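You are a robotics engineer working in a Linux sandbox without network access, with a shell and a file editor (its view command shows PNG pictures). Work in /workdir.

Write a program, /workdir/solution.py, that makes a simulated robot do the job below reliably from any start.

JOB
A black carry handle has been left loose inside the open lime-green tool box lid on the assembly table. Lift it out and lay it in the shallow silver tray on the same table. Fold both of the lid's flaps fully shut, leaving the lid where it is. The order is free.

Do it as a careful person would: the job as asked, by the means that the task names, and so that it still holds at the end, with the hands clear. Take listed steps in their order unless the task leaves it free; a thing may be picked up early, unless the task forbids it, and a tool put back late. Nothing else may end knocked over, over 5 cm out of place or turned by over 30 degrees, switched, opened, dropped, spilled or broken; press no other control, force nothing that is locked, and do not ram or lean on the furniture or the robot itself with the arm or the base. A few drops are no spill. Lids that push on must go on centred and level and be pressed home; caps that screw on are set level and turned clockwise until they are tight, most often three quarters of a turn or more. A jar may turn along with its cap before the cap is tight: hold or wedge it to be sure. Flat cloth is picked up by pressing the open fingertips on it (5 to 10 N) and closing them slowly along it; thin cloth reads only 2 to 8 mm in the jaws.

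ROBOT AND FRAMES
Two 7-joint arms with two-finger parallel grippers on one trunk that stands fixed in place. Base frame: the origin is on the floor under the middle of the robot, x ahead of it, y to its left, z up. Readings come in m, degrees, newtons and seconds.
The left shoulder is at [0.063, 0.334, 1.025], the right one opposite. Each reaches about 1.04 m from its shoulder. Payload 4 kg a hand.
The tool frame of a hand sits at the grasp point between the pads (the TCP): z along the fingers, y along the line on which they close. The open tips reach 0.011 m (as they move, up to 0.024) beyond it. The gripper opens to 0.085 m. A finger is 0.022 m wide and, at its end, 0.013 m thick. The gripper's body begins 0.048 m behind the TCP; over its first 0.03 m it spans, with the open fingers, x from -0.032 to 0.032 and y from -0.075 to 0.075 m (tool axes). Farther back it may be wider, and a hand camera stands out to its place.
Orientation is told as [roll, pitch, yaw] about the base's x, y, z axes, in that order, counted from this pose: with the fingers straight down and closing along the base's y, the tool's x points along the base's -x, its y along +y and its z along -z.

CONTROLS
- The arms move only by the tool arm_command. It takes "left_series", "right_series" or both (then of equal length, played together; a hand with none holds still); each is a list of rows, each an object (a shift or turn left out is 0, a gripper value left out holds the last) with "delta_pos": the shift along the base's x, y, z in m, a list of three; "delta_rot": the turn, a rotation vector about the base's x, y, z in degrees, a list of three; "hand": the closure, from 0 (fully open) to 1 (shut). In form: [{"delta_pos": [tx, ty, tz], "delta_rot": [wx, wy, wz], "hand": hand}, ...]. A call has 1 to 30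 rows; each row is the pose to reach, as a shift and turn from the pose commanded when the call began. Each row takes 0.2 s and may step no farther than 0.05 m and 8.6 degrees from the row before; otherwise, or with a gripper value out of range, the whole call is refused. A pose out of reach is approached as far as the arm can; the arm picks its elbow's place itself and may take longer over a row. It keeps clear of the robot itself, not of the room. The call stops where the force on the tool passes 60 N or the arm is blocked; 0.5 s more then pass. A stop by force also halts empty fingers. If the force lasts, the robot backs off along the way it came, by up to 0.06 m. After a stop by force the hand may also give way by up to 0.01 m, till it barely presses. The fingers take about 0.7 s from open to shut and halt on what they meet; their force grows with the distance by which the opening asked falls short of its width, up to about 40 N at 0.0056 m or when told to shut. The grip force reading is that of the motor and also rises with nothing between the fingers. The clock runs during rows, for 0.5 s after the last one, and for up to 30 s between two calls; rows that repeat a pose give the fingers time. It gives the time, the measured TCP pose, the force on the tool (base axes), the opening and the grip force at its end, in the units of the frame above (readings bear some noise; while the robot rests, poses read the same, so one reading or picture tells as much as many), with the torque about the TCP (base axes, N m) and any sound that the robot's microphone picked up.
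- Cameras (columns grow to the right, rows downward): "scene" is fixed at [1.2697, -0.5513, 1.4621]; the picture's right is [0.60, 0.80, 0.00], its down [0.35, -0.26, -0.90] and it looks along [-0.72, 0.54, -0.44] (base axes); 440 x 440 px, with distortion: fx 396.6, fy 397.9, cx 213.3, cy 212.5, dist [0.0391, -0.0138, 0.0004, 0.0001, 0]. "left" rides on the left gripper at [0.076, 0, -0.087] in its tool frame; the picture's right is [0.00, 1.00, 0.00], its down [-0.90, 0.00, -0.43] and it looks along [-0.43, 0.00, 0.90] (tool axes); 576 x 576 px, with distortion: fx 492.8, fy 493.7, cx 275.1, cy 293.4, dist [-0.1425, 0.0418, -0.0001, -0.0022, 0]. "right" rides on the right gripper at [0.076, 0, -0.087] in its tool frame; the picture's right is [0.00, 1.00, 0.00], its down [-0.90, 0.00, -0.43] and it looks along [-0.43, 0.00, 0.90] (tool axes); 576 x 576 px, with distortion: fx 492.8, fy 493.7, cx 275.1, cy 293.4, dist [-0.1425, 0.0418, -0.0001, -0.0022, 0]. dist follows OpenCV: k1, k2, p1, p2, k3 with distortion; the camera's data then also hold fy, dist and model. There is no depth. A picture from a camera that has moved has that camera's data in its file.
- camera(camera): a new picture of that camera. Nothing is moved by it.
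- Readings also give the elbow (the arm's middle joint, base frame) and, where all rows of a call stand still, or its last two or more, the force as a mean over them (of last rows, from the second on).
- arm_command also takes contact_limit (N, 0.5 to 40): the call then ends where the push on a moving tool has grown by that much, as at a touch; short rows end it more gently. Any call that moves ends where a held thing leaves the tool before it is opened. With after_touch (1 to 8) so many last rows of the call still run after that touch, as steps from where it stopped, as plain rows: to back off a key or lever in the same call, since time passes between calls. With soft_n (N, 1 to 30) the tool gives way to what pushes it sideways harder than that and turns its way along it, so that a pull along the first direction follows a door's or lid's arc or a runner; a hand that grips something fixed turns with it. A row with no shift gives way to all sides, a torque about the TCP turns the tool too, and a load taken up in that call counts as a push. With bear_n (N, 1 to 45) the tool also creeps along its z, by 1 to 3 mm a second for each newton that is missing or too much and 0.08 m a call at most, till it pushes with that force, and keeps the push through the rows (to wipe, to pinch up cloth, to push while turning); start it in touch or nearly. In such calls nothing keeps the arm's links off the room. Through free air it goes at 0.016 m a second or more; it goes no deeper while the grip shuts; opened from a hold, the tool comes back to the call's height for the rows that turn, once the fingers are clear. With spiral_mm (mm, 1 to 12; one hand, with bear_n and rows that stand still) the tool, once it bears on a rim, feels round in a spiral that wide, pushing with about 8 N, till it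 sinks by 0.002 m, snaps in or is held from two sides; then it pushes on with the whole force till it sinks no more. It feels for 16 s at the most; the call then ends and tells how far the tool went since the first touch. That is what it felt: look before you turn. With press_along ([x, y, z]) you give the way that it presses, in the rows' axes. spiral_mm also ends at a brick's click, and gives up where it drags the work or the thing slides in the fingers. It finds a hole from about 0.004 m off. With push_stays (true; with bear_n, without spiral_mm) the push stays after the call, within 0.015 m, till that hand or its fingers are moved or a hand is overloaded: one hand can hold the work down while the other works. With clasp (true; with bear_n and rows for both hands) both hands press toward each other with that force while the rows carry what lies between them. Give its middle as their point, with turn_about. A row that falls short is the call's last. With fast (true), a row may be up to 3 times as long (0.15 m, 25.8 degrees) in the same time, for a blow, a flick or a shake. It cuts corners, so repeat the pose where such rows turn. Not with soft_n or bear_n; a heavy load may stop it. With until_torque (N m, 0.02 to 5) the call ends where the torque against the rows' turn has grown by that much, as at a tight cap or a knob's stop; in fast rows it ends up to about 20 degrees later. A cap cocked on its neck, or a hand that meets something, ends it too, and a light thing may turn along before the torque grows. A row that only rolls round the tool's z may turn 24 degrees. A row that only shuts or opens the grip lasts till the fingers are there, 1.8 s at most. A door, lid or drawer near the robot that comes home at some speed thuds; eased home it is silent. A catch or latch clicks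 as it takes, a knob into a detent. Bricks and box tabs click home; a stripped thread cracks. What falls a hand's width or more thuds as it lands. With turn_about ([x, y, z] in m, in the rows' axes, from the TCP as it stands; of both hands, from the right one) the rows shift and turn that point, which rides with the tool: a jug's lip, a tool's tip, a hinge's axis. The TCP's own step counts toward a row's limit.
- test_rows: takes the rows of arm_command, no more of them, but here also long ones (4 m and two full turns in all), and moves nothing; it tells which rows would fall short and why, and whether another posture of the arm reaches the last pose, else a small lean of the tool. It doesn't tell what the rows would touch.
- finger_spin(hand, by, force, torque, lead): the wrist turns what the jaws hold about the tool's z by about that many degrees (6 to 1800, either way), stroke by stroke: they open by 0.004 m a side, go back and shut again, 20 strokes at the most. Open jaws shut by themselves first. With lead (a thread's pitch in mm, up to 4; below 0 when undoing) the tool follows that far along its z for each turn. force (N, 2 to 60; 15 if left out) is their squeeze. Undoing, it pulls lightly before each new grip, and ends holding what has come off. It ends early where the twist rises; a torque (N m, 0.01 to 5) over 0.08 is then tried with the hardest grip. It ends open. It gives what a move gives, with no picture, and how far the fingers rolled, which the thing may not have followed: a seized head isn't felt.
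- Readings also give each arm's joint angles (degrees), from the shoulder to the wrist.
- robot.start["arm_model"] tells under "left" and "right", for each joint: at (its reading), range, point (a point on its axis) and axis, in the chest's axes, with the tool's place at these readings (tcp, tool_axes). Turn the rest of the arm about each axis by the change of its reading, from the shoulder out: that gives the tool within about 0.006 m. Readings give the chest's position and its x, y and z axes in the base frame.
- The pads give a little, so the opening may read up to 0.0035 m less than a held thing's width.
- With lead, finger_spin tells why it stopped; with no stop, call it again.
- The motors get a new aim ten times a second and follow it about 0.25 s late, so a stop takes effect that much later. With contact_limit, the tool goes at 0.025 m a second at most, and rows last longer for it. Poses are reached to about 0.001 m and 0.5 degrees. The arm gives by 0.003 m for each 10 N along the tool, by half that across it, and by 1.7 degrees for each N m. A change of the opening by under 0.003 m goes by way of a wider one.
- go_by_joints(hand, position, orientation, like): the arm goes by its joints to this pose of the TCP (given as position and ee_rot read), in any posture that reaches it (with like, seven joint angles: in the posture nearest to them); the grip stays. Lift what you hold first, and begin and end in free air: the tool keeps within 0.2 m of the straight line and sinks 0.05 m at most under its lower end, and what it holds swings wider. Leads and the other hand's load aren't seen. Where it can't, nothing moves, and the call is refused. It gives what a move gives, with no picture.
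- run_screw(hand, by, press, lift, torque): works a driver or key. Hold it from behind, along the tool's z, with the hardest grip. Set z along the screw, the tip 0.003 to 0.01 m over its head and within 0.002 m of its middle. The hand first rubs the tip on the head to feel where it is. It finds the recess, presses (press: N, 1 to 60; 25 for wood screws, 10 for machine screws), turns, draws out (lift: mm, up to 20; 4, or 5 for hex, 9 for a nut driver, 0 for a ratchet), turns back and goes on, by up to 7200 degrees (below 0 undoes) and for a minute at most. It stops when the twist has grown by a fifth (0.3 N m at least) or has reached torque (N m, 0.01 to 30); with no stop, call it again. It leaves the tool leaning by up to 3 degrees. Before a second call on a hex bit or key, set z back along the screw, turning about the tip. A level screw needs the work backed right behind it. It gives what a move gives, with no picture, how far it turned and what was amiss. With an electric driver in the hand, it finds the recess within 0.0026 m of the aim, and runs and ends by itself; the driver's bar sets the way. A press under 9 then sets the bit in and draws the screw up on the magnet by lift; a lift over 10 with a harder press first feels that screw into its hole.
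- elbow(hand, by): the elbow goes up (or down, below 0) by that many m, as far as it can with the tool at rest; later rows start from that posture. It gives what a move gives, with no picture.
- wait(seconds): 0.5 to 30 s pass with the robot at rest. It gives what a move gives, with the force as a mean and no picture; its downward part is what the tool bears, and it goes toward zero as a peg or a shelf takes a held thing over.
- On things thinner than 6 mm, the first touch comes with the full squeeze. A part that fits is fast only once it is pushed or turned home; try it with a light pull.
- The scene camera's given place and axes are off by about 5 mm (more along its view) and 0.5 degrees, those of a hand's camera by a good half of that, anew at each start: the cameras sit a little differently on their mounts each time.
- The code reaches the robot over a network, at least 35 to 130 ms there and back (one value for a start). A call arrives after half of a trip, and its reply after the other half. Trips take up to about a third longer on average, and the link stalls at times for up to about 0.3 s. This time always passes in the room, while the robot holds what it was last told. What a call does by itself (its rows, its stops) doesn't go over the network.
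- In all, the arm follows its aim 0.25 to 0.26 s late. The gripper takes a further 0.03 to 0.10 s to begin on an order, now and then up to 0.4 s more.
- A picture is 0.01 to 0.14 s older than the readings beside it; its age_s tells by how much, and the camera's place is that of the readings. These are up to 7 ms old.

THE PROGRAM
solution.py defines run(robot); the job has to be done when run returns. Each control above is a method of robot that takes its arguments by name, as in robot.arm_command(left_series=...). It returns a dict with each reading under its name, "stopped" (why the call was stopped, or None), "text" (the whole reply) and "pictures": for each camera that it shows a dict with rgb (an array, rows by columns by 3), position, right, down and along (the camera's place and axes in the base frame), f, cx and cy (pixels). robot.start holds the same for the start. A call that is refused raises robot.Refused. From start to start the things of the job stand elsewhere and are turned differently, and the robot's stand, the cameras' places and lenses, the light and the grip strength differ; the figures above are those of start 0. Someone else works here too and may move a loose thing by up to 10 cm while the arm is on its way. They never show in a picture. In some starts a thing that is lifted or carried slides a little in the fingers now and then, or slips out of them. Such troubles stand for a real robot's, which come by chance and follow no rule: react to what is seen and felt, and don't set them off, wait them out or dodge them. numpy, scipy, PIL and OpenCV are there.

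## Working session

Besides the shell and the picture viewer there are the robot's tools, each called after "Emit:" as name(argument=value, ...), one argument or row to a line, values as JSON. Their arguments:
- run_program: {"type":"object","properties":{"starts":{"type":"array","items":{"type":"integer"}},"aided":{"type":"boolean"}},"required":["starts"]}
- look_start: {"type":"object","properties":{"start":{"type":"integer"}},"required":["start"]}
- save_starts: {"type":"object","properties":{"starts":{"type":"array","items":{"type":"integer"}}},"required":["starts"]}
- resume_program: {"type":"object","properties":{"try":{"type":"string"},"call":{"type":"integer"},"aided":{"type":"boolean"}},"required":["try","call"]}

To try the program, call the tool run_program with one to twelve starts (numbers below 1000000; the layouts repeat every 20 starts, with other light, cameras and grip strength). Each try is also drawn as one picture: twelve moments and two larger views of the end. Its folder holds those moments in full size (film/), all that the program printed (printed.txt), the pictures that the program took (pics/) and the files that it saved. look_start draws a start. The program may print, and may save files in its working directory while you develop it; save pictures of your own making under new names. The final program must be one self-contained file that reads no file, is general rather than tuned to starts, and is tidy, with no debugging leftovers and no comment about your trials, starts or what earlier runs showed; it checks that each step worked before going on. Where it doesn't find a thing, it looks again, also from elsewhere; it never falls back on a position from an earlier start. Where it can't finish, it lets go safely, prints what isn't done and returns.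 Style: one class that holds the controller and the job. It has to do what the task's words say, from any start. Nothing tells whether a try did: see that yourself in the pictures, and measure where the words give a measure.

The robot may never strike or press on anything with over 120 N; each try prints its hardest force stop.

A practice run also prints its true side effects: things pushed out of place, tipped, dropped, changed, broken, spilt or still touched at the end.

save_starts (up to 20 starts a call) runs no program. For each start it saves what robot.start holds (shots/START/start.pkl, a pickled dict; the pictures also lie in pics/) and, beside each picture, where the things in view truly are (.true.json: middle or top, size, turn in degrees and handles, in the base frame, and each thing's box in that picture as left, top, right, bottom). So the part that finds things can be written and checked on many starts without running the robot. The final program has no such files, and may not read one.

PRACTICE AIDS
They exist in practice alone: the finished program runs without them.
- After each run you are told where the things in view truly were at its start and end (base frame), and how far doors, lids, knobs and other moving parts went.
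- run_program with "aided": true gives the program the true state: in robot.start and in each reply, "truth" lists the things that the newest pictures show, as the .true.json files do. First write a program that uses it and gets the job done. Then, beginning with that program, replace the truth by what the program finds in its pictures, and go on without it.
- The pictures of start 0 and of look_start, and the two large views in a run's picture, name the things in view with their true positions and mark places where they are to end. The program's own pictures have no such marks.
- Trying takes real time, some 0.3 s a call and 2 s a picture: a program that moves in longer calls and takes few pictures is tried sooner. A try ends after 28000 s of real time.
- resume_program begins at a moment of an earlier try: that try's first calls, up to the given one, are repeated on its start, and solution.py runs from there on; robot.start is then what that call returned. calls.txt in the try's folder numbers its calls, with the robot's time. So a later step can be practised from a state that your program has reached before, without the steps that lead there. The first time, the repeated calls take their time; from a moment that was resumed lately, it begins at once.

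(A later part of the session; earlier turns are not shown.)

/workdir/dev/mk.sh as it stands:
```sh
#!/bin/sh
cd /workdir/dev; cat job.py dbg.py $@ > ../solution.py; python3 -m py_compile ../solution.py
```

```bash
cd /workdir/dev; cat dbg.py; cat ../lg; cat ed.py; cat viz.py; ls /workdir
```

```text
# ---------------------------------------------------------------- development harness
import pickle, time, functools
VERBOSE = True
LOG = []
def fmt(job, v, tool=True):
    if isinstance(v, np.ndarray) and v.shape == (4, 4):
        L = np.eye(4) if job.lid is None else job.lid
        w = np.linalg.inv(L) @ v
        if w[2, 2] < -0.5 and tool: return 'T' + str(np.round(w[:3, 3], 3).tolist() + np.round(coordinates(w)[3:]).astype(int).tolist())
        return 'P' + str(np.round(w[:3, 3], 4).tolist() + np.round(Rotation.from_matrix(w[:3, :3]).as_euler('xyz', degrees=True), 1).tolist())
    if isinstance(v, np.ndarray): return str(np.round(v, 3).tolist()) if v.size < 8 else 'arr'
    if isinstance(v, dict): return 'view%d' % v['n'] if 'n' in v else '{' + ' '.join(f'{k}={fmt(job, x)}' for k, x in v.items() if k != 'handle') + '}'
    if isinstance(v, (list, tuple)): return '(' + ','.join(fmt(job, x, tool) for x in v) + ')'
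    if isinstance(v, float): return '%.3f' % v
    return str(v)
class Dev(ToolBoxJob):
    truth = {}; views = []; calls = 0
    def call(self, control, **a):
        r = super().call(control, **a); Dev.calls += 1
        for t in r.get('truth') or []: self.truth[t['name']] = t
        heard = [l for l in r['text'].split('\n') if 'heard' in l or 'out of reach' in l]
        if r.get('stopped') or heard:
            h = 'left' if 'left_series' in a else 'right'
            LOG.append(f"   #{Dev.calls} t={r['t']} {h} stop={str(r.get('stopped')).split('): ')[-1][:22]} {heard} {fmt(self, self.tool(h))} F={r[h + '_ft_force']}")
        return r
    def shoot(self, hand):
        self.last = super().shoot(hand); return self.last
    def picture(self, hand):
        v = super().picture(hand); v['n'] = len(self.views)
        self.views.append(dict(shot=self.last, camera=v['camera'], free=np.packbits(v['free'] > 0.5), truth=dict(self.truth), lid=self.lid, tray=self.tray, flaps=dict(self.flaps), tool=self.tool(hand), hand=hand, opening=self.opening(hand)))
        return v
    def tr(self, name):
        t = self.truth.get(name)
        if not t: return ''
        p = np.array(t.get('centre', t.get('top'))); p = placed(np.linalg.inv(self.lid), [p])[0]
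        return f" TRUE {p.round(4).tolist()} yaw {t['yaw']} tilt {t.get('tilt')}"
def traced(name):
    f = getattr(ToolBoxJob, name)
    def g(self, *a, **k):
        t = time.process_time(); r = f(self, *a, **k)
        extra = ''
        if name == 'fit_any_way_up':
            if len(a[0]) == 1: return r
            self.q = r[1]
            if r[1] > 0.5: return r
        if name in ('find_handle', 'confirm_handle'): extra = f'q={self.q:.2f}' + self.tr('carry handle')
        if name == 'find_tray': extra = fmt(self, self.tray) + self.tr('weighing tray')
        if name == 'find_lid':
            extra = f"{self.lid[:2, 3].round(4)} {np.degrees(self.lid[1, 0]):.2f} {fmt(self, list(self.flaps.values()))}"
            l, q = self.truth.get('left flap of lid number one'), self.truth.get('right flap of lid number one')
            if l and q: extra += f" TRUE {(np.array(l['pivot']) + q['pivot'])[:2] / 2} {l['now']} {q['now']}"
        if name == 'way_out': LOG.append(f'way_out {r and len(r)}'); return r
        if name == 'take_posture' and Dev.calls < 6: return r
        if name == 'travel' and r: return r
        if name == 'look_at' and r: return r
        args = fmt(self, a) if name in ('travel', 'look_at', 'set_opening', 'spot_handle', 'flap_is_shut') else ''
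        if name == 'set_opening' and a[1] > 0: return r
        LOG.append(f"#{Dev.calls} v{len(self.views)} {name}{args} -> {fmt(self, r, 'handle' not in name and 'fit' not in name)} {extra} [{time.process_time() - t:.0f}s]")
        return r
    setattr(Dev, name, g)
for _n in 'find_lid find_tray find_handle spot_handle confirm_handle plan_transfer pick deliver travel look_at set_opening flap_is_shut drag_clear take_posture way_out track_tray fit_any_way_up'.split(): traced(_n)
_fit = ToolBoxJob.fit_handle
def _fh(self, views, guess, spread, reaches):
    r = _fit(self, views, guess, spread, reaches)
    self.q = r[1]
    return r
Dev.fit_handle = _fh
def run(robot):
    job = Dev(robot)
    try:
        job.run()
    finally:
        LOG.append(f"end t={job.state['t']} calls={Dev.calls} undone={list(job.undone)} cpu={time.process_time():.0f}")
        open('log.txt', 'w').write('\n'.join(LOG) + '\n'); pickle.dump(job.views, open('views.pkl', 'wb'))
#!/bin/sh
grep -v "spot_handle\|set_opening\|track_tray.*True\|pick -> True\|^   #1 t\|confirm_handle -> P\|flap_is_shut.*True\|T\[-0.03.,.*0.05.,.*1.01.,.*0,.*-10,.*0\]" runs/$1_start$2/log.txt | sed 's/, /,/g; s/-0\.0,/0,/g; s/opening=/o=/; s/width=/w=/; s/ \[[0-9]s\]//; s/the force on the tool  \[\]/F/; s/ -> None / /' | cut -c1-190
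def sub(*pairs,f='job.py'):
    s=open(f).read()
    for a,b in zip(pairs[::2],pairs[1::2]):
        assert s.count(a)==1,(s.count(a),a)
        s=s.replace(a,b)
    open(f,'w').write(s)
def between(a,b,new,f='job.py'):
    s=open(f).read(); assert s.count(a)==1,(s.count(a),a); i=s.index(a); k=s.index(b,i+1)
    open(f,'w').write(s[:i]+new+s[k:])
from job import *
def draw(view,feature,parts,screens=None,scale=2,crop=True,size=None):
    im=np.uint8(np.clip(view['rgb'][...,::-1],0,255)).copy(); im=np.uint8(im*(0.6+0.4*view['free'][...,None]))
    im=cv2.resize(im,None,fx=scale,fy=scale,interpolation=cv2.INTER_CUBIC)
    w,n=outline(view,parts,screens); px=project(view,w@np.vstack(parts))
    if len(px):
      m,pk=edge_offsets(view[feature],px,n,3)
      for p,a,b in zip(px,m,pk):
        cv2.circle(im,tuple(np.int32(((p+.5)*scale-.5)*16)),18,(255,0,255) if b>.15 and abs(a)<1.5 else (0,0,255) if b>.15 else (255,100,0),-1,cv2.LINE_AA,4)
    if crop:
        q=project(view,np.vstack(parts)).clip(0,639)*scale; c=(q.min(0)+q.max(0))/2; h=int(max(q.max(0)-q.min(0))/2+20)
        im=cv2.getRectSubPix(im,(2*h,2*h),tuple(map(float,c)))
    return cv2.resize(im,(size,size),interpolation=cv2.INTER_AREA) if size else im
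def hp(H): return [placed(H,p) for p in HANDLE_PARTS]
def tile(ims,cols,name='../v/a.png'):
    ims=list(ims)
    while len(ims)%cols: ims.append(ims[0]*0)
    cv2.imwrite(name,np.vstack([np.hstack(ims[i:i+cols]) for i in range(0,len(ims),cols)]))
import pickle,glob
class _R: start=pickle.load(open('../shots/0/start.pkl','rb'))
_c={}
def views(run,s='*'):
    f=glob.glob(f'../runs/{run:03d}_start{s}/views.pkl')[0]
    if f not in _c: _c[f]=pickle.load(open(f,'rb'))
    return _c[f]
def mkview(d):
    v=ToolBoxJob.undistorted(d['shot'],d['camera']); sh=d['shot']
    lens=np.array([[sh['f'],0,sh['cx']],[0,sh['fy'],sh['cy']],[0,0,1]]); ideal=np.array([[FOCAL,0,320],[0,FOCAL,320],[0,0,1.]])
    u,w=cv2.initUndistortRectifyMap(lens,np.array(sh['dist'],float),None,ideal,(640,640),cv2.CV_32FC1)
    v['rgb']=cv2.remap(sh['rgb'],u,w,cv2.INTER_LINEAR).astype(np.float32)
    v['free']=np.unpackbits(d['free']).reshape(640,640).astype(np.float32); v['truth']=d['truth']; v['d']=d
    return v
def V(run,n,s='*'): return mkview(views(run,s)[n])
def J(v):
    j=ToolBoxJob(_R); d=v['d']; j.lid,j.tray,j.flaps=d['lid'],d['tray'],dict(d['flaps']); return j
def eu(j,h): 
    h=np.linalg.inv(j.lid)@h
    return h[:3,3].round(4).tolist()+Rotation.from_matrix(h[:3,:3]).as_euler('xyz',degrees=True).round(1).tolist()
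def wire(im,v,sol,col=(0,255,255)):
    for P,h in zip(*sol):
        c=placed(P,corners(np.ravel(np.c_[-h,h])))
        for a,b in itertools.combinations(range(8),2):
            if bin(a^b).count('1')==1:
                pts=np.linspace(c[a],c[b],12); loc=(pts-v['camera'][:3,3])@v['camera'][:3,2]; q=project(v,pts[loc>0.05])
                if len(q)>1: cv2.polylines(im,[np.int32(q*16)],False,col,1,cv2.LINE_AA,4)
    return im
__pycache__
base.py
dev
ex1.py
ex10.py
ex11.py
ex12.py
ex2.py
ex3.py
ex4.py
ex5.py
ex6.py
ex7.py
ex8.py
ex9.py
geo.py
lg
mont.py
pics
runs
shots
solution.py
start0
truth.py
v
```

```bash
cd /workdir/dev; cp job.py job_042.py; ./mk.sh
```

```text
(no output)
```

Emit:
run_program(
  starts=[13,12,16,110,111,112,113,114],
  aided=true,
)

```text
start 13: the program ran to its end; ended at 245 s after 97 calls; force stops 0; side effects: none; picture: runs/042_start13/film.png
truly, at the start (base frame, m): carry handle middle [0.69, -0.255, 0.97], turned -90.0 degrees; left flap of lid number one middle [0.753, -0.205, 1.03], turned to 91.0 degrees (shut 0.0, open 98.0); right flap of lid number one middle [0.753, -0.453, 1.03], turned to 88.0 degrees (shut 0.0, open 98.0); left closing rod middle [0.598, -0.168, 0.981], turned to -0.0 degrees (shut 0.0, open 80.0); right closing rod middle [0.598, -0.493, 0.981], turned to -0.0 degrees (shut 0.0, open 80.0); right press ram middle [0.728, 0.164, 0.948], slid to 0.0 (shut 0.0, open 0.05)
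truly, at the end (base frame, m): carry handle middle [0.562, 0.516, 0.875], turned -129.0 degrees; weighing tray top [0.559, 0.51, 0.854], turned 141.0 degrees; left flap of lid number one middle [0.753, -0.251, 0.986], turned to -0.0 degrees (shut 0.0, open 98.0); right flap of lid number one middle [0.753, -0.41, 0.986], turned to -0.0 degrees (shut 0.0, open 98.0); left closing rod middle [0.598, -0.168, 0.981], turned to -0.0 degrees (shut 0.0, open 80.0); right closing rod middle [0.598, -0.493, 0.981], turned to -0.0 degrees (shut 0.0, open 80.0); tool box lid number one middle [0.752, -0.33, 0.967], turned -90.0 degrees; weighing tray middle [0.559, 0.51, 0.858], turned 141.0 degrees
truly, parts that move: left flap of lid number one turns from 0 (shut) to 98 (open) degrees: 91 at the start, -0 to 92 on the way, -0 at the end; right flap of lid number one turns from 0 (shut) to 98 (open) degrees: 88 at the start, -0 to 88 on the way, -0 at the end; left closing rod turns from 0 (shut) to 80 (open) degrees: -0 at the start, -0 to -0 on the way, -0 at the end; right closing rod turns from 0 (shut) to 80 (open) degrees: -0 at the start, -0 to -0 on the way, -0 at the end; right press ram slides from 0 (shut) to 50 (open) mm: 0 at the start, 0 to 0 on the way, 0 at the end; left press ram slides from 0 (shut) to 50 (open) mm: 0 at the start, 0 to 0 on the way, 0 at the end
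Done.

start 12: the program ran to its end; ended at 237 s after 96 calls; force stops 0; side effects: none; picture: runs/042_start12/film.png
truly, at the start (base frame, m): carry handle middle [0.64, -0.255, 0.97], turned -90.0 degrees; weighing tray top [0.385, 0.428, 0.854], turned -18.0 degrees; left flap of lid number one middle [0.703, -0.205, 1.03], turned to 91.0 degrees (shut 0.0, open 98.0); right flap of lid number one middle [0.703, -0.453, 1.03], turned to 88.0 degrees (shut 0.0, open 98.0); left closing rod middle [0.548, -0.168, 0.981], turned to -0.0 degrees (shut 0.0, open 80.0); right closing rod middle [0.548, -0.493, 0.981], turned to -0.0 degrees (shut 0.0, open 80.0); tool box lid number one middle [0.702, -0.329, 0.967], turned -90.0 degrees; right press ram middle [0.678, 0.164, 0.948], slid to 0.0 (shut 0.0, open 0.05)
truly, at the end (base frame, m): carry handle middle [0.386, 0.427, 0.875], turned -108.0 degrees; weighing tray top [0.385, 0.428, 0.854], turned -18.0 degrees; left flap of lid number one middle [0.704, -0.25, 0.986], turned to -0.0 degrees (shut 0.0, open 98.0); right flap of lid number one middle [0.704, -0.409, 0.986], turned to -0.0 degrees (shut 0.0, open 98.0); left closing rod middle [0.548, -0.168, 0.981], turned to -0.0 degrees (shut 0.0, open 80.0); right closing rod middle [0.548, -0.493, 0.981], turned to -0.0 degrees (shut 0.0, open 80.0); tool box lid number one middle [0.702, -0.329, 0.967], turned -90.0 degrees; weighing tray middle [0.385, 0.428, 0.858], turned -18.0 degrees
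truly, parts that move: left flap of lid number one turns from 0 (shut) to 98 (open) degrees: 91 at the start, -0 to 91 on the way, -0 at the end; right flap of lid number one turns from 0 (shut) to 98 (open) degrees: 88 at the start, -0 to 88 on the way, -0 at the end; left closing rod turns from 0 (shut) to 80 (open) degrees: -0 at the start, -0 to -0 on the way, -0 at the end; right closing rod turns from 0 (shut) to 80 (open) degrees: -0 at the start, -0 to -0 on the way, -0 at the end; right press ram slides from 0 (shut) to 50 (open) mm: 0 at the start, 0 to 0 on the way, 0 at the end; left press ram slides from 0 (shut) to 50 (open) mm: 0 at the start, 0 to 0 on the way, 0 at the end
Done.

start 16: the program ran to its end; ended at 365 s after 136 calls; force stops 0; side effects: handle on the floor; picture: runs/042_start16/film.png
truly, at the start (base frame, m): carry handle middle [0.64, -0.255, 0.97], turned -90.0 degrees; left flap of lid number one middle [0.703, -0.205, 1.03], turned to 91.0 degrees (shut 0.0, open 98.0); right flap of lid number one middle [0.703, -0.453, 1.03], turned to 88.0 degrees (shut 0.0, open 98.0); left closing rod middle [0.548, -0.168, 0.981], turned to -0.0 degrees (shut 0.0, open 80.0); right press ram middle [0.678, 0.164, 0.948], slid to 0.0 (shut 0.0, open 0.05); right closing rod middle [0.548, -0.493, 0.981], turned to -0.0 degrees (shut 0.0, open 80.0); tool box lid number one middle [0.702, -0.329, 0.967], turned -90.0 degrees
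truly, at the end (base frame, m): weighing tray top [0.67, 0.557, 0.854], turned 172.0 degrees; left flap of lid number one middle [0.691, -0.205, 1.03], turned to 92.0 degrees (shut 0.0, open 98.0); right flap of lid number one middle [0.695, -0.452, 1.03], turned to 86.4 degrees (shut 0.0, open 98.0); left closing rod middle [0.548, -0.168, 0.981], turned to -0.0 degrees (shut 0.0, open 80.0); right closing rod middle [0.548, -0.493, 0.981], turned to -0.0 degrees (shut 0.0, open 80.0); tool box lid number one middle [0.691, -0.33, 0.967], turned -89.0 degrees
truly, parts that move: left flap of lid number one turns from 0 (shut) to 98 (open) degrees: 91 at the start, 90.7 to 92 on the way, 92 at the end; right flap of lid number one turns from 0 (shut) to 98 (open) degrees: 88 at the start, 86.4 to 88.2 on the way, 86.4 at the end; left closing rod turns from 0 (shut) to 80 (open) degrees: -0 at the start, -0 to -0 on the way, -0 at the end; right press ram slides from 0 (shut) to 50 (open) mm: 0 at the start, 0 to 0 on the way, 0 at the end; right closing rod turns from 0 (shut) to 80 (open) degrees: -0 at the start, -0 to -0 on the way, -0 at the end; left press ram slides from 0 (shut) to 50 (open) mm: 0 at the start, 0 to 0 on the way, 0 at the end
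Stopped: the handle is not to be seen.
Not done: the handle is not in the tray, the left flap is not shut, the right flap is not shut.

start 110: the program ran to its end; ended at 243 s after 98 calls; force stops 0; side effects: none; picture: runs/042_start110/film.png
truly, at the start (base frame, m): carry handle middle [0.652, -0.255, 0.97], turned -90.0 degrees; left flap of lid number one middle [0.715, -0.205, 1.03], turned to 91.0 degrees (shut 0.0, open 98.0); right flap of lid number one middle [0.715, -0.453, 1.03], turned to 88.0 degrees (shut 0.0, open 98.0); left closing rod middle [0.548, -0.168, 0.981], turned to -0.0 degrees (shut 0.0, open 80.0); right closing rod middle [0.548, -0.493, 0.981], turned to -0.0 degrees (shut 0.0, open 80.0); right press ram middle [0.678, 0.164, 0.948], slid to 0.0 (shut 0.0, open 0.05); tool box lid number one middle [0.714, -0.329, 0.967], turned -90.0 degrees
truly, at the end (base frame, m): carry handle middle [0.746, 0.495, 0.875], turned -130.0 degrees; weighing tray top [0.745, 0.493, 0.854], turned -40.0 degrees; left flap of lid number one middle [0.715, -0.25, 0.986], turned to -0.0 degrees (shut 0.0, open 98.0); right flap of lid number one middle [0.715, -0.409, 0.986], turned to -0.0 degrees (shut 0.0, open 98.0); left closing rod middle [0.548, -0.168, 0.981], turned to -0.0 degrees (shut 0.0, open 80.0); right closing rod middle [0.548, -0.493, 0.981], turned to -0.0 degrees (shut 0.0, open 80.0); tool box lid number one middle [0.714, -0.329, 0.967], turned -90.0 degrees
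truly, parts that move: left flap of lid number one turns from 0 (shut) to 98 (open) degrees: 91 at the start, -0 to 91 on the way, -0 at the end; right flap of lid number one turns from 0 (shut) to 98 (open) degrees: 88 at the start, -0 to 88 on the way, -0 at the end; left closing rod turns from 0 (shut) to 80 (open) degrees: -0 at the start, -0 to -0 on the way, -0 at the end; right closing rod turns from 0 (shut) to 80 (open) degrees: -0 at the start, -0 to -0 on the way, -0 at the end; right press ram slides from 0 (shut) to 50 (open) mm: 0 at the start, 0 to 0 on the way, 0 at the end; left press ram slides from 0 (shut) to 50 (open) mm: 0 at the start, 0 to 0 on the way, 0 at the end
Done.

start 111: the program ran to its end; ended at 322 s after 141 calls; force stops 0; side effects: none; picture: runs/042_start111/film.png
truly, at the start (base frame, m): carry handle middle [0.69, -0.155, 0.97], turned -90.0 degrees; weighing tray top [0.735, 0.584, 0.854], turned 175.0 degrees; left flap of lid number one middle [0.753, -0.105, 1.03], turned to 91.0 degrees (shut 0.0, open 98.0); right flap of lid number one middle [0.753, -0.353, 1.03], turned to 88.0 degrees (shut 0.0, open 98.0); left closing rod middle [0.598, -0.068, 0.981], turned to -0.0 degrees (shut 0.0, open 80.0); right closing rod middle [0.598, -0.393, 0.981], turned to -0.0 degrees (shut 0.0, open 80.0)
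truly, at the end (base frame, m): carry handle middle [0.736, 0.579, 0.868], turned 86.0 degrees; weighing tray top [0.735, 0.584, 0.854], turned 175.0 degrees; left flap of lid number one middle [0.759, -0.078, 1.043], turned to 95.6 degrees (shut 0.0, open 98.0); right flap of lid number one middle [0.756, -0.284, 0.989], turned to -0.0 degrees (shut 0.0, open 98.0); right closing rod middle [0.598, -0.393, 0.981], turned to -0.0 degrees (shut 0.0, open 80.0); left closing rod middle [0.598, -0.068, 0.981], turned to -0.0 degrees (shut 0.0, open 80.0); tool box lid number one middle [0.756, -0.203, 0.974], turned -91.0 degrees
truly, parts that move: left flap of lid number one turns from 0 (shut) to 98 (open) degrees: 91 at the start, 91 to 95.6 on the way, 95.6 at the end; right flap of lid number one turns from 0 (shut) to 98 (open) degrees: 88 at the start, -0 to 88 on the way, -0 at the end; left closing rod turns from 0 (shut) to 80 (open) degrees: -0 at the start, -0 to -0 on the way, -0 at the end; right closing rod turns from 0 (shut) to 80 (open) degrees: -0 at the start, -0 to -0 on the way, -0 at the end; left press ram slides from 0 (shut) to 50 (open) mm: 0 at the start, 0 to 0 on the way, 0 at the end; right press ram slides from 0 (shut) to 50 (open) mm: 0 at the start, 0 to 0 on the way, 0 at the end
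Not done: the left flap is not shut.

start 112: the program ran to its end; ended at 228 s after 96 calls; force stops 0; side effects: none; picture: runs/042_start112/film.png
truly, at the start (base frame, m): carry handle middle [0.64, -0.255, 0.97], turned -90.0 degrees; weighing tray top [0.385, 0.428, 0.854], turned -18.0 degrees; left flap of lid number one middle [0.703, -0.205, 1.03], turned to 91.0 degrees (shut 0.0, open 98.0); right flap of lid number one middle [0.703, -0.453, 1.03], turned to 88.0 degrees (shut 0.0, open 98.0); left closing rod middle [0.548, -0.168, 0.981], turned to -0.0 degrees (shut 0.0, open 80.0); right closing rod middle [0.548, -0.493, 0.981], turned to -0.0 degrees (shut 0.0, open 80.0); tool box lid number one middle [0.702, -0.329, 0.967], turned -90.0 degrees; right press ram middle [0.678, 0.164, 0.948], slid to 0.0 (shut 0.0, open 0.05)
truly, at the end (base frame, m): carry handle middle [0.383, 0.428, 0.875], turned -108.0 degrees; weighing tray top [0.385, 0.428, 0.854], turned -18.0 degrees; left flap of lid number one middle [0.703, -0.251, 0.986], turned to -0.0 degrees (shut 0.0, open 98.0); right flap of lid number one middle [0.703, -0.41, 0.986], turned to -0.0 degrees (shut 0.0, open 98.0); left closing rod middle [0.548, -0.168, 0.981], turned to -0.0 degrees (shut 0.0, open 80.0); right closing rod middle [0.548, -0.493, 0.981], turned to -0.0 degrees (shut 0.0, open 80.0); tool box lid number one middle [0.702, -0.33, 0.967], turned -90.0 degrees; weighing tray middle [0.385, 0.428, 0.858], turned -18.0 degrees
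truly, parts that move: left flap of lid number one turns from 0 (shut) to 98 (open) degrees: 91 at the start, -0 to 91 on the way, -0 at the end; right flap of lid number one turns from 0 (shut) to 98 (open) degrees: 88 at the start, -0 to 88 on the way, -0 at the end; left closing rod turns from 0 (shut) to 80 (open) degrees: -0 at the start, -0 to -0 on the way, -0 at the end; right closing rod turns from 0 (shut) to 80 (open) degrees: -0 at the start, -0 to -0 on the way, -0 at the end; right press ram slides from 0 (shut) to 50 (open) mm: 0 at the start, 0 to 0 on the way, 0 at the end; left press ram slides from 0 (shut) to 50 (open) mm: 0 at the start, 0 to 0 on the way, 0 at the end
Done.

start 113: the program ran to its end; ended at 240 s after 97 calls; force stops 0; side effects: none; picture: runs/042_start113/film.png
truly, at the start (base frame, m): carry handle middle [0.69, -0.255, 0.97], turned -90.0 degrees; weighing tray top [0.559, 0.51, 0.854], turned 141.0 degrees; left flap of lid number one middle [0.753, -0.205, 1.03], turned to 91.0 degrees (shut 0.0, open 98.0); right flap of lid number one middle [0.753, -0.453, 1.03], turned to 88.0 degrees (shut 0.0, open 98.0); left closing rod middle [0.598, -0.168, 0.981], turned to -0.0 degrees (shut 0.0, open 80.0); right press ram middle [0.728, 0.164, 0.948], slid to 0.0 (shut 0.0, open 0.05)
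truly, at the end (base frame, m): carry handle middle [0.567, 0.516, 0.875], turned -127.0 degrees; weighing tray top [0.559, 0.51, 0.854], turned 141.0 degrees; left flap of lid number one middle [0.753, -0.251, 0.986], turned to -0.0 degrees (shut 0.0, open 98.0); right flap of lid number one middle [0.753, -0.41, 0.986], turned to -0.0 degrees (shut 0.0, open 98.0); left closing rod middle [0.598, -0.168, 0.981], turned to -0.0 degrees (shut 0.0, open 80.0); right closing rod middle [0.598, -0.493, 0.981], turned to -0.0 degrees (shut 0.0, open 80.0); tool box lid number one middle [0.752, -0.33, 0.967], turned -90.0 degrees; weighing tray middle [0.559, 0.51, 0.858], turned 141.0 degrees
truly, parts that move: left flap of lid number one turns from 0 (shut) to 98 (open) degrees: 91 at the start, -0 to 91 on the way, -0 at the end; right flap of lid number one turns from 0 (shut) to 98 (open) degrees: 88 at the start, -0 to 88.1 on the way, -0 at the end; left closing rod turns from 0 (shut) to 80 (open) degrees: -0 at the start, -0 to -0 on the way, -0 at the end; right press ram slides from 0 (shut) to 50 (open) mm: 0 at the start, 0 to 0 on the way, 0 at the end; right closing rod turns from 0 (shut) to 80 (open) degrees: -0 at the start, -0 to -0 on the way, -0 at the end; left press ram slides from 0 (shut) to 50 (open) mm: 0 at the start, 0 to 0 on the way, 0 at the end
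Done.

start 114: the program ran to its end; ended at 273 s after 114 calls; force stops 0; side effects: handle was dropped, not set down; picture: runs/042_start114/film.png
truly, at the start (base frame, m): carry handle middle [0.69, -0.205, 0.97], turned -90.0 degrees; left flap of lid number one middle [0.753, -0.155, 1.03], turned to 91.0 degrees (shut 0.0, open 98.0); right flap of lid number one middle [0.753, -0.403, 1.03], turned to 88.0 degrees (shut 0.0, open 98.0); left closing rod middle [0.598, -0.118, 0.981], turned to -0.0 degrees (shut 0.0, open 80.0); right closing rod middle [0.598, -0.443, 0.981], turned to -0.0 degrees (shut 0.0, open 80.0)
truly, at the end (base frame, m): carry handle middle [0.615, 0.52, 0.868], turned 120.0 degrees; weighing tray top [0.614, 0.514, 0.854], turned -149.0 degrees; left flap of lid number one middle [0.753, -0.201, 0.986], turned to -0.0 degrees (shut 0.0, open 98.0); right flap of lid number one middle [0.753, -0.36, 0.986], turned to -0.0 degrees (shut 0.0, open 98.0); right closing rod middle [0.598, -0.443, 0.981], turned to -0.0 degrees (shut 0.0, open 80.0); left closing rod middle [0.598, -0.118, 0.981], turned to -0.0 degrees (shut 0.0, open 80.0); tool box lid number one middle [0.752, -0.28, 0.967], turned -90.0 degrees
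truly, parts that move: left flap of lid number one turns from 0 (shut) to 98 (open) degrees: 91 at the start, -0 to 91 on the way, -0 at the end; right flap of lid number one turns from 0 (shut) to 98 (open) degrees: 88 at the start, -0 to 88 on the way, -0 at the end; left closing rod turns from 0 (shut) to 80 (open) degrees: -0 at the start, -0 to -0 on the way, -0 at the end; right closing rod turns from 0 (shut) to 80 (open) degrees: -0 at the start, -0 to -0 on the way, -0 at the end; left press ram slides from 0 (shut) to 50 (open) mm: 0 at the start, 0 to 0 on the way, 0 at the end; right press ram slides from 0 (shut) to 50 (open) mm: 0 at the start, 0 to 0 on the way, 0 at the end
Done.
```

```bash
cd /workdir; for s in 16 111 114; do echo == $s; ./lg 042 $s; done
```

```text
== 16
#11 v3 find_lid [ 0.7031 -0.3305] 0.27 (90.957,88.053) TRUE [ 0.702 -0.33 ] 91.0 88.0
#16 v5 track_tray -> False 
#18 v6 track_tray -> False 
#24 v9 track_tray -> False 
#28 v11 find_tray P[-0.0281,0.8988,0.854,0.0,0.0,-0.3] TRUE [-0.0289,0.8877,0.858] yaw 172.0 tilt 0 [16s]
#33 v13 find_handle -> P[-0.0621,0.0753,0.9703,0.2,0,-0.1] q=0.78 TRUE [-0.0627,0.0758,0.97] yaw -90.0 tilt 0
#33 v13 plan_transfer -> {hand=right grasp=T[-0.062,0.07,0.997,0,0,20] o=0.041 w=0.029 grip_cost=2.533 place=T[-0.16,0.305,0.898,0,0,20] to_tray=False cost=17.607} 
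   #42 t=93.6 right stop=the held thing left th [] T[-0.111,0.022,1.138,0,0,20] F=[-0.4,0.0,2.3]
#42 v15 travel(right,T[-0.16,0.305,0.928,0,0,20]) -> False 
#42 v15 deliver -> [0.592,-0.305,0.975] 
#47 v17 find_lid [ 0.7031 -0.3306] 0.13 (90.472,87.938) TRUE [ 0.702 -0.33 ] 90.7 88.2
#51 v19 find_handle -> P[-0.0801,0.0833,0.9624,-90.3,0,6.9] q=0.68 TRUE [-0.0809,0.0838,0.963] yaw 97.0 tilt 94
#51 v19 plan_transfer -> {hand=right grasp=T[-0.001,0.072,0.987,-59,-1,21] o=0.048 w=0.024 grip_cost=10.795 place=T[-0.083,0.312,0.897,-65,-4,6] to_tray=False cost=32.648} 
   #60 t=134.9 right stop=the held thing left th [] T[-0.153,0.087,1.158,-60,-2,17] F=[0.2,1.3,1.4]
#60 v21 travel(right,T[-0.083,0.312,0.927,-65,-4,6]) -> False 
#60 v21 deliver -> [0.471,-0.233,0.898] 
   #61 t=139.4 right stop=None ['heard: thud'] T[-0.001,0.001,1.249,0,-32,0] F=[1.1,-0.1,1.3]
#65 v23 find_lid [ 0.6943 -0.331 ] 1.12 (91.913,86.315) TRUE [ 0.691 -0.33 ] 92.0 86.4
#69 v25 fit_any_way_up -> (P[-0.2122,-0.0381,0.966,0,0,88.4],0.177) 
#71 v26 fit_any_way_up -> (P[-0.21,0.05,0.966,0,0,88.9],0.183) 
#75 v28 fit_any_way_up -> (P[-0.2116,-0.038,0.966,0,0,88.7],0.171) 
   #79 t=184.8 left stop=None ['left hand out of reach,approached as far as the arm can: row 9 (row 9: the arm would meet the other arm; short by 0.031 m and 3.0 degrees)'] T[-0.316,0.015,1.
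#81 v29 take_posture 
   #82 t=197.9 left stop=None ['left hand out of reach,approached as far as the arm can: row 26 (row 26: the arm would meet the other arm; short by 0.006 m and 0.0 degrees)'] T[-0.308,0.024,
#82 v29 travel(left,T[-0.312,-0.012,1.084,-2,-55,-7]) -> False 
#82 v29 look_at(left,[0.494,-0.363,0.959],0.280,[-0.55,0.001,0.0]) 
#84 v29 take_posture 
#94 v33 fit_any_way_up -> (P[-0.005,0.1405,0.9659,-180.0,0,-0.2],0.368) 
#96 v34 fit_any_way_up -> (P[0.0119,0.1532,0.966,0,0.0,-0.3],0.385) 
#103 v37 fit_any_way_up -> (P[0.2279,0.0022,0.8915,90.0,0.0,89.0],0.323) 
#105 v38 fit_any_way_up -> (P[0.2292,0.0747,0.9311,-17.9,1.6,88.5],0.244) 
#109 v40 fit_any_way_up -> (P[-0.0437,-0.1528,0.966,0,-0.1,0.0],0.374) 
#111 v41 fit_any_way_up -> (P[-0.0191,-0.1467,0.9693,154.3,0.3,179.9],0.428) 
#116 v43 fit_any_way_up -> (P[0.0673,0.3908,0.8635,90.0,0,84.4],0.203) 
#120 v45 fit_any_way_up -> (P[-0.5042,0.621,0.7427,32.7,-1.4,88.2],0.270) 
   #121 t=315.4 left stop=None ["left hand out of reach,approached as far as the arm can: row 9 (row 9: the arm would meet the robot's body; short by 0.009 m and 1.0 degrees)"] T[-0.497,0.40
#123 v45 take_posture 
   #124 t=330.1 left stop=None ["left hand out of reach,approached as far as the arm can: row 17 (row 17: the arm would meet the robot's body; short by 0.01 m and 0.0 degrees)"] T[-0.485,0.4
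#124 v45 travel(left,T[-0.539,0.355,1.0,-2,-50,5]) -> False 
#124 v45 look_at(left,[0.247,0.027,0.863],0.280,[-0.55,0.001,0.0]) 
#126 v45 take_posture 
#130 v47 fit_any_way_up -> (P[-0.4409,0.6693,0.871,0,0,89.0],0.288) 
end t=364.6 calls=136 undone=['handle',1,-1] cpu=140
== 111
#11 v3 find_lid [ 0.7523 -0.2297] 0.03 (90.710,88.330) TRUE [ 0.752 -0.23 ] 91.0 88.0
#16 v5 find_tray P[-0.0162,0.8128,0.854,0.0,0.0,175.0] TRUE [-0.0168,0.8137,0.858] yaw 175.0 tilt 0
#21 v7 find_handle -> P[-0.0623,0.0744,0.9701,0,0.0,179.9] q=0.78 TRUE [-0.0623,0.0747,0.97] yaw -90.0 tilt 0
#21 v7 plan_transfer -> {hand=right grasp=T[-0.064,0.069,0.997,0,-8,20] o=0.041 w=0.029 grip_cost=2.618 place=T[-0.162,0.307,0.9,0,-8,15] to_tray=False cost=18.520} 
#27 v9 confirm_handle q=0.16 TRUE [-0.0543,0.0757,0.97] yaw -71.0 tilt 0
#28 v9 pick -> False 
#33 v11 find_lid [ 0.7519 -0.2295] 0.06 (90.766,88.330) TRUE [ 0.752 -0.23 ] 91.0 88.0
#37 v13 find_handle -> P[-0.0539,0.0757,0.9704,0.2,-0.1,18.7] q=0.81 TRUE [-0.0538,0.0755,0.97] yaw -71.0 tilt 0
#37 v13 plan_transfer -> {hand=right grasp=T[-0.054,0.07,0.998,18,-1,21] o=0.041 w=0.029 grip_cost=3.633 place=T[-0.162,0.307,0.9,0,-8,15] to_tray=False cost=19.432} 
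   #46 t=101.7 right stop=the held thing left th ['heard: thud'] T[-0.173,0.289,1.019,0,-12,14] F=[-0.4,0.6,-1.5]
#46 v15 travel(right,T[-0.162,0.307,0.93,0,-8,15]) -> False 
#46 v15 deliver -> [0.581,0.062,0.87] 
#51 v17 find_handle -> P[-0.1643,0.37,0.8634,-90.2,0,6.3] q=0.64 TRUE [-0.1645,0.3697,0.864] yaw 96.0 tilt 94
#51 v17 plan_transfer -> {hand=left grasp=T[-0.165,0.373,0.887,6,2,20] o=0.031 w=0.022 grip_cost=5.863 place=T[-0.015,0.814,0.893,-5,-2,25] to_tray=True cost=10.206} 
   #65 t=156.8 left stop=F T[-0.014,0.813,0.905,-3,-1,25] F=[-0.1,0.0,1.3]
#67 v20 deliver -> [0.734,0.569,0.874] 
#72 v22 find_handle -> P[-0.0148,0.8084,0.8675,-90.1,0,-3.7] q=0.68 TRUE [-0.015,0.8085,0.868] yaw 86.0 tilt 94
#74 v23 find_tray P[-0.0158,0.8125,0.854,0.0,0.0,174.9] TRUE [-0.016,0.8135,0.858] yaw 175.0 tilt 0
#84 v27 find_lid [ 0.7588 -0.2018] -0.57 (0.000,90.549) TRUE [ 0.7555 -0.203 ] 95.5 87.0
#88 v27 flap_is_shut(1) -> False 
#93 v29 find_lid [ 0.7576 -0.2023] -0.43 (96.295,90.575) TRUE [ 0.7555 -0.203 ] 95.5 87.0
   #95 t=214.4 right stop=None ['right hand out of reach,approached as far as the arm can: row 8 (row 8: joint 4 at its end (1 is at the shoulder); short by 0.021 m and 1.0 degrees)'] T[-0.0
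#97 v29 take_posture 
   #98 t=223.6 right stop=None ['right hand out of reach,approached as far as the arm can: row 14 (row 14: joint 4 at its end (1 is at the shoulder); short by 0.011 m and 1.0 degrees)'] T[-0
#98 v29 travel(right,T[-0.009,0.137,1.132,0,-22,0]) -> False 
   #99 t=224.5 right stop=None ['right hand out of reach,approached as far as the arm can: row 1 (row 1: joint 4 at its end (1 is at the shoulder); short by 0.004 m and 0.0 degrees)'] T[-0.0
#102 v29 take_posture 
#105 v29 flap_is_shut(1) -> False 
#110 v31 find_lid [ 0.7581 -0.2024] -0.46 (96.264,90.458) TRUE [ 0.7555 -0.203 ] 95.5 87.0
   #112 t=250.8 right stop=None ['right hand out of reach,approached as far as the arm can: row 12 (row 12: joint 4 at its end (1 is at the shoulder); short by 0.011 m and 0.0 degrees)'] T[-
#114 v31 take_posture 
   #115 t=260.4 right stop=None ['right hand out of reach,approached as far as the arm can: row 20 (row 20: joint 4 at its end (1 is at the shoulder); short by 0.01 m and 1.0 degrees)'] T[-0
#115 v31 travel(right,T[-0.009,0.137,1.132,0,-22,0]) -> False 
   #116 t=261.2 right stop=None ['right hand out of reach,approached as far as the arm can: row 1 (row 1: joint 4 at its end (1 is at the shoulder); short by 0.004 m and 0.0 degrees)'] T[-0.
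#119 v31 take_posture 
#122 v31 flap_is_shut(1) -> False 
#127 v33 find_lid [ 0.758 -0.202] -0.61 (96.045,90.505) TRUE [ 0.7555 -0.203 ] 95.5 87.0
end t=321.9 calls=141 undone=[1] cpu=67
== 114
#11 v3 find_lid [ 0.752 -0.28 ] -0.08 (90.899,88.029) TRUE [ 0.752 -0.28 ] 91.0 88.0
#16 v5 find_tray P[-0.1368,0.794,0.854,0.0,0.0,31.1] TRUE [-0.1381,0.7938,0.858] yaw -149.0 tilt 0
#21 v7 find_handle -> P[-0.0615,0.0753,0.9702,0.1,0.0,0.0] q=0.80 TRUE [-0.0621,0.0749,0.97] yaw -90.0 tilt 0
#21 v7 plan_transfer -> {hand=right grasp=T[-0.062,0.071,0.997,0,0,20] o=0.041 w=0.029 grip_cost=3.401 place=T[-0.16,0.305,0.898,0,0,20] to_tray=False cost=18.481} 
   #31 t=70.6 right stop=F T[-0.159,0.305,0.898,0,0,20] F=[-0.8,-0.6,0.2]
#33 v9 deliver -> [0.592,0.019,0.87] 
#38 v11 find_handle -> P[-0.1601,0.3119,0.871,-0.1,0.0,0.3] q=0.81 TRUE [-0.1604,0.3107,0.871] yaw -90.0 tilt 0
#38 v11 plan_transfer -> {hand=left grasp=T[-0.16,0.311,0.898,0,0,4] o=0.051 w=0.027 grip_cost=0.152 place=T[-0.136,0.793,0.901,31,2,4] to_tray=True cost=0.152} 
   #50 t=119.2 left stop=the held thing left th ['heard: thud'] T[-0.17,0.767,1.127,10,-10,-13] F=[0.7,0.2,-0.9]
#50 v14 travel(left,T[-0.137,0.793,0.93,31,2,3]) -> False 
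#50 v14 deliver -> [0.587,0.482,0.874] 
#55 v16 find_handle -> P[-0.1594,0.7923,0.8675,89.9,0.0,25.9] q=0.74 TRUE [-0.1601,0.7927,0.868] yaw 116.0 tilt 94
#57 v17 find_tray P[-0.1378,0.7941,0.854,0.0,0.0,30.1] TRUE [-0.1381,0.7938,0.858] yaw -149.0 tilt 0
#57 v17 plan_transfer -> {hand=left grasp=T[-0.153,0.78,0.888,26,0,0] o=0.039 w=0.015 grip_cost=0.125 place=T[-0.131,0.782,0.888,30,0,0] to_tray=True cost=2.132} 
   #69 t=162.5 left stop=F T[-0.132,0.789,0.9,30,0,0] F=[0.2,0.3,0.3]
#71 v20 deliver -> [0.615,0.519,0.874] 
#76 v22 find_handle -> P[-0.1379,0.7995,0.8675,90.2,0.0,30.2] q=0.77 TRUE [-0.1381,0.7998,0.868] yaw 120.0 tilt 94
#78 v23 find_tray P[-0.138,0.7941,0.854,0.0,0.0,30.1] TRUE [-0.1391,0.7938,0.858] yaw -149.0 tilt 0
#84 v25 find_lid [ 0.753  -0.2791] -0.05 (90.864,88.373) TRUE [ 0.752 -0.28 ] 91.0 88.0
#100 v27 find_lid [ 0.7528 -0.278 ] -0.17 (0.000,88.625) TRUE [ 0.752 -0.279] -0.0 88.0
end t=273.3 calls=114 undone=[] cpu=66
```

View /workdir/runs/042_start16/film.png

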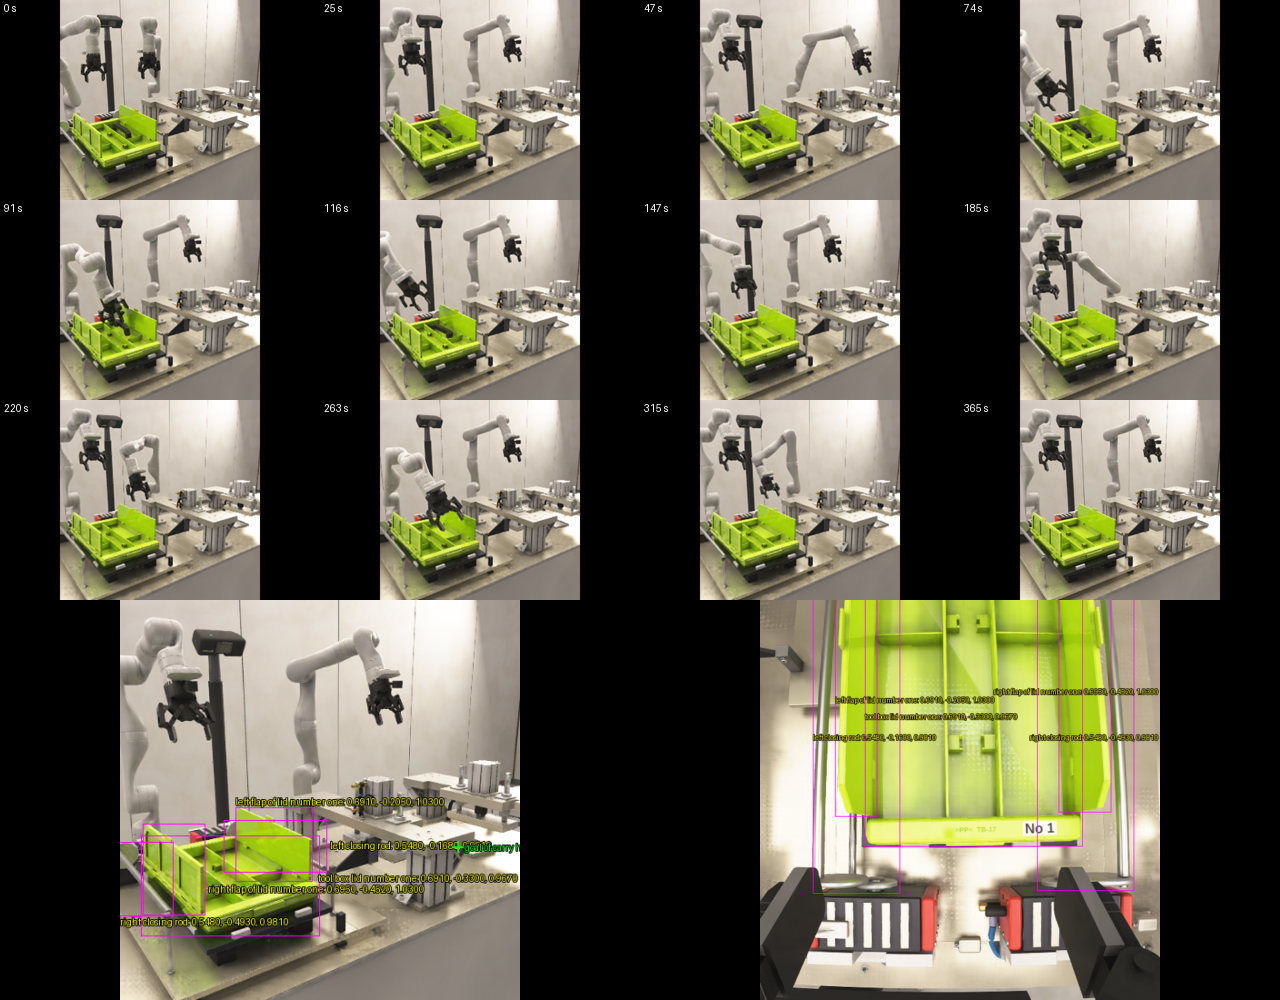

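```bash
cd /workdir; ls runs/042_start114; cat runs/042_start114/log.txt | cut -c1-220 | sed -n 12,60p; sed -n 40,75p runs/042_start114/calls.txt | cut -c1-200; grep -l "dropped" runs/*/*.txt | head
```

```text
calls.txt
film
film.png
log.txt
pics
printed.txt
solution.py
views.pkl
#33 v9 deliver -> [0.592, 0.019, 0.87]  [3s]
#36 v10 spot_handle(view9) -> (P[-0.1595, 0.3118, 0.871, -0.1, 0.0, 0.5])  [4s]
#38 v11 find_handle -> P[-0.1601, 0.3119, 0.871, -0.1, 0.0, 0.3] q=0.81 TRUE [-0.1604, 0.3107, 0.871] yaw -90.0 tilt 0 [8s]
#38 v11 plan_transfer -> {hand=left grasp=T[-0.16, 0.311, 0.898, 0, 0, 4] opening=0.051 width=0.027 grip_cost=0.152 place=T[-0.136, 0.793, 0.901, 31, 2, 4] to_tray=True cost=0.152}  [4s]
#41 v12 confirm_handle -> P[-0.1606, 0.3108, 0.8713, -0.1, -0.0, 0.3] q=0.90 TRUE [-0.1604, 0.3107, 0.871] yaw -90.0 tilt 0 [0s]
#44 v13 confirm_handle -> P[-0.1614, 0.3106, 0.872, -0.1, -0.0, 0.4] q=0.76 TRUE [-0.1604, 0.3107, 0.871] yaw -90.0 tilt 0 [0s]
#45 v13 set_opening(left,0) -> 0.026  [0s]
#45 v13 pick -> True  [1s]
#49 v14 track_tray -> True  [3s]
   #50 t=119.2 left stop=the held thing left th ['heard: thud'] T[-0.17, 0.767, 1.127, 10, -10, -13] F=[0.7, 0.2, -0.9]
#50 v14 travel(left,T[-0.137, 0.793, 0.93, 31, 2, 3]) -> False  [0s]
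#50 v14 deliver -> [0.587, 0.482, 0.874]  [4s]
#53 v15 spot_handle(view14) -> (P[-0.1596, 0.7917, 0.8675, 89.8, 0.0, 25.9])  [4s]
#55 v16 find_handle -> P[-0.1594, 0.7923, 0.8675, 89.9, 0.0, 25.9] q=0.74 TRUE [-0.1601, 0.7927, 0.868] yaw 116.0 tilt 94 [8s]
#57 v17 track_tray -> True  [2s]
#57 v17 find_tray -> None P[-0.1378, 0.7941, 0.854, 0.0, 0.0, 30.1] TRUE [-0.1381, 0.7938, 0.858] yaw -149.0 tilt 0 [2s]
#57 v17 plan_transfer -> {hand=left grasp=T[-0.153, 0.78, 0.888, 26, 0, 0] opening=0.039 width=0.015 grip_cost=0.125 place=T[-0.131, 0.782, 0.888, 30, 0, 0] to_tray=True cost=2.132}  [4s]
#60 v18 confirm_handle -> P[-0.1594, 0.7914, 0.8675, 89.9, -0.3, 26.1] q=0.74 TRUE [-0.1601, 0.7927, 0.868] yaw 116.0 tilt 94 [0s]
#63 v19 confirm_handle -> P[-0.1598, 0.791, 0.8678, 89.8, -0.5, 26.1] q=0.65 TRUE [-0.1601, 0.7927, 0.868] yaw 116.0 tilt 94 [0s]
#64 v19 set_opening(left,0) -> 0.019  [0s]
#64 v19 pick -> True  [1s]
#67 v20 track_tray -> True  [2s]
   #69 t=162.5 left stop=the force on the tool  [] T[-0.132, 0.789, 0.9, 30, 0, 0] F=[0.2, 0.3, 0.3]
#71 v20 deliver -> [0.615, 0.519, 0.874]  [2s]
#74 v21 spot_handle(view20) -> (P[-0.138, 0.799, 0.8675, 90.1, 0.0, 30.2])  [4s]
#76 v22 find_handle -> P[-0.1379, 0.7995, 0.8675, 90.2, 0.0, 30.2] q=0.77 TRUE [-0.1381, 0.7998, 0.868] yaw 120.0 tilt 94 [7s]
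#78 v23 track_tray -> True  [2s]
#78 v23 find_tray -> None P[-0.138, 0.7941, 0.854, 0.0, 0.0, 30.1] TRUE [-0.1391, 0.7938, 0.858] yaw -149.0 tilt 0 [2s]
#84 v25 find_lid -> None [ 0.753  -0.2791] -0.05 (90.864,88.373) TRUE [ 0.752 -0.28 ] 91.0 88.0 [2s]
#92 v25 set_opening(right,0) -> 0.000  [0s]
   #94 t=225.8 right stop=the force on the tool  [] T[-0.032, 0.052, 1.015, 0, -10, 0] F=[-0.4, 1.3, 0.5]
#95 v25 flap_is_shut(1) -> True  [0s]
#100 v27 find_lid -> None [ 0.7528 -0.278 ] -0.17 (0.000,88.625) TRUE [ 0.752 -0.279] -0.0 88.0 [2s]
#108 v27 set_opening(right,0) -> 0.000  [0s]
   #110 t=266.2 right stop=the force on the tool  [] T[-0.034, -0.054, 1.015, 0, -10, 0] F=[-0.1, -0.2, 1.0]
#111 v27 flap_is_shut(-1) -> True  [0s]
end t=273.3 calls=114 undone=[] cpu=66
40 97.6 s arm_command
41 97.6 s camera
42 98.6 s arm_command
43 101.2 s arm_command
44 101.3 s camera
45 102.7 s arm_command
46 106.4 s arm_command
47 113.0 s arm_command
48 115.2 s arm_command
49 115.3 s camera
50 119.2 s arm_command
51 121.6 s arm_command
52 123.2 s arm_command
53 123.3 s camera
54 130.1 s arm_command
55 130.2 s camera
56 135.0 s arm_command
57 135.1 s camera
58 141.9 s arm_command
59 144.6 s arm_command
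60 144.7 s camera
61 145.7 s arm_command
62 148.2 s arm_command
63 148.3 s camera
64 149.7 s arm_command
65 152.4 s arm_command
66 155.0 s arm_command
67 155.1 s camera
68 160.9 s arm_command
69 162.5 s arm_command
70 163.5 s arm_command
71 165.5 s arm_command
72 168.4 s arm_command
73 169.8 s arm_command
74 169.9 s camera
75 176.2 s arm_command
```

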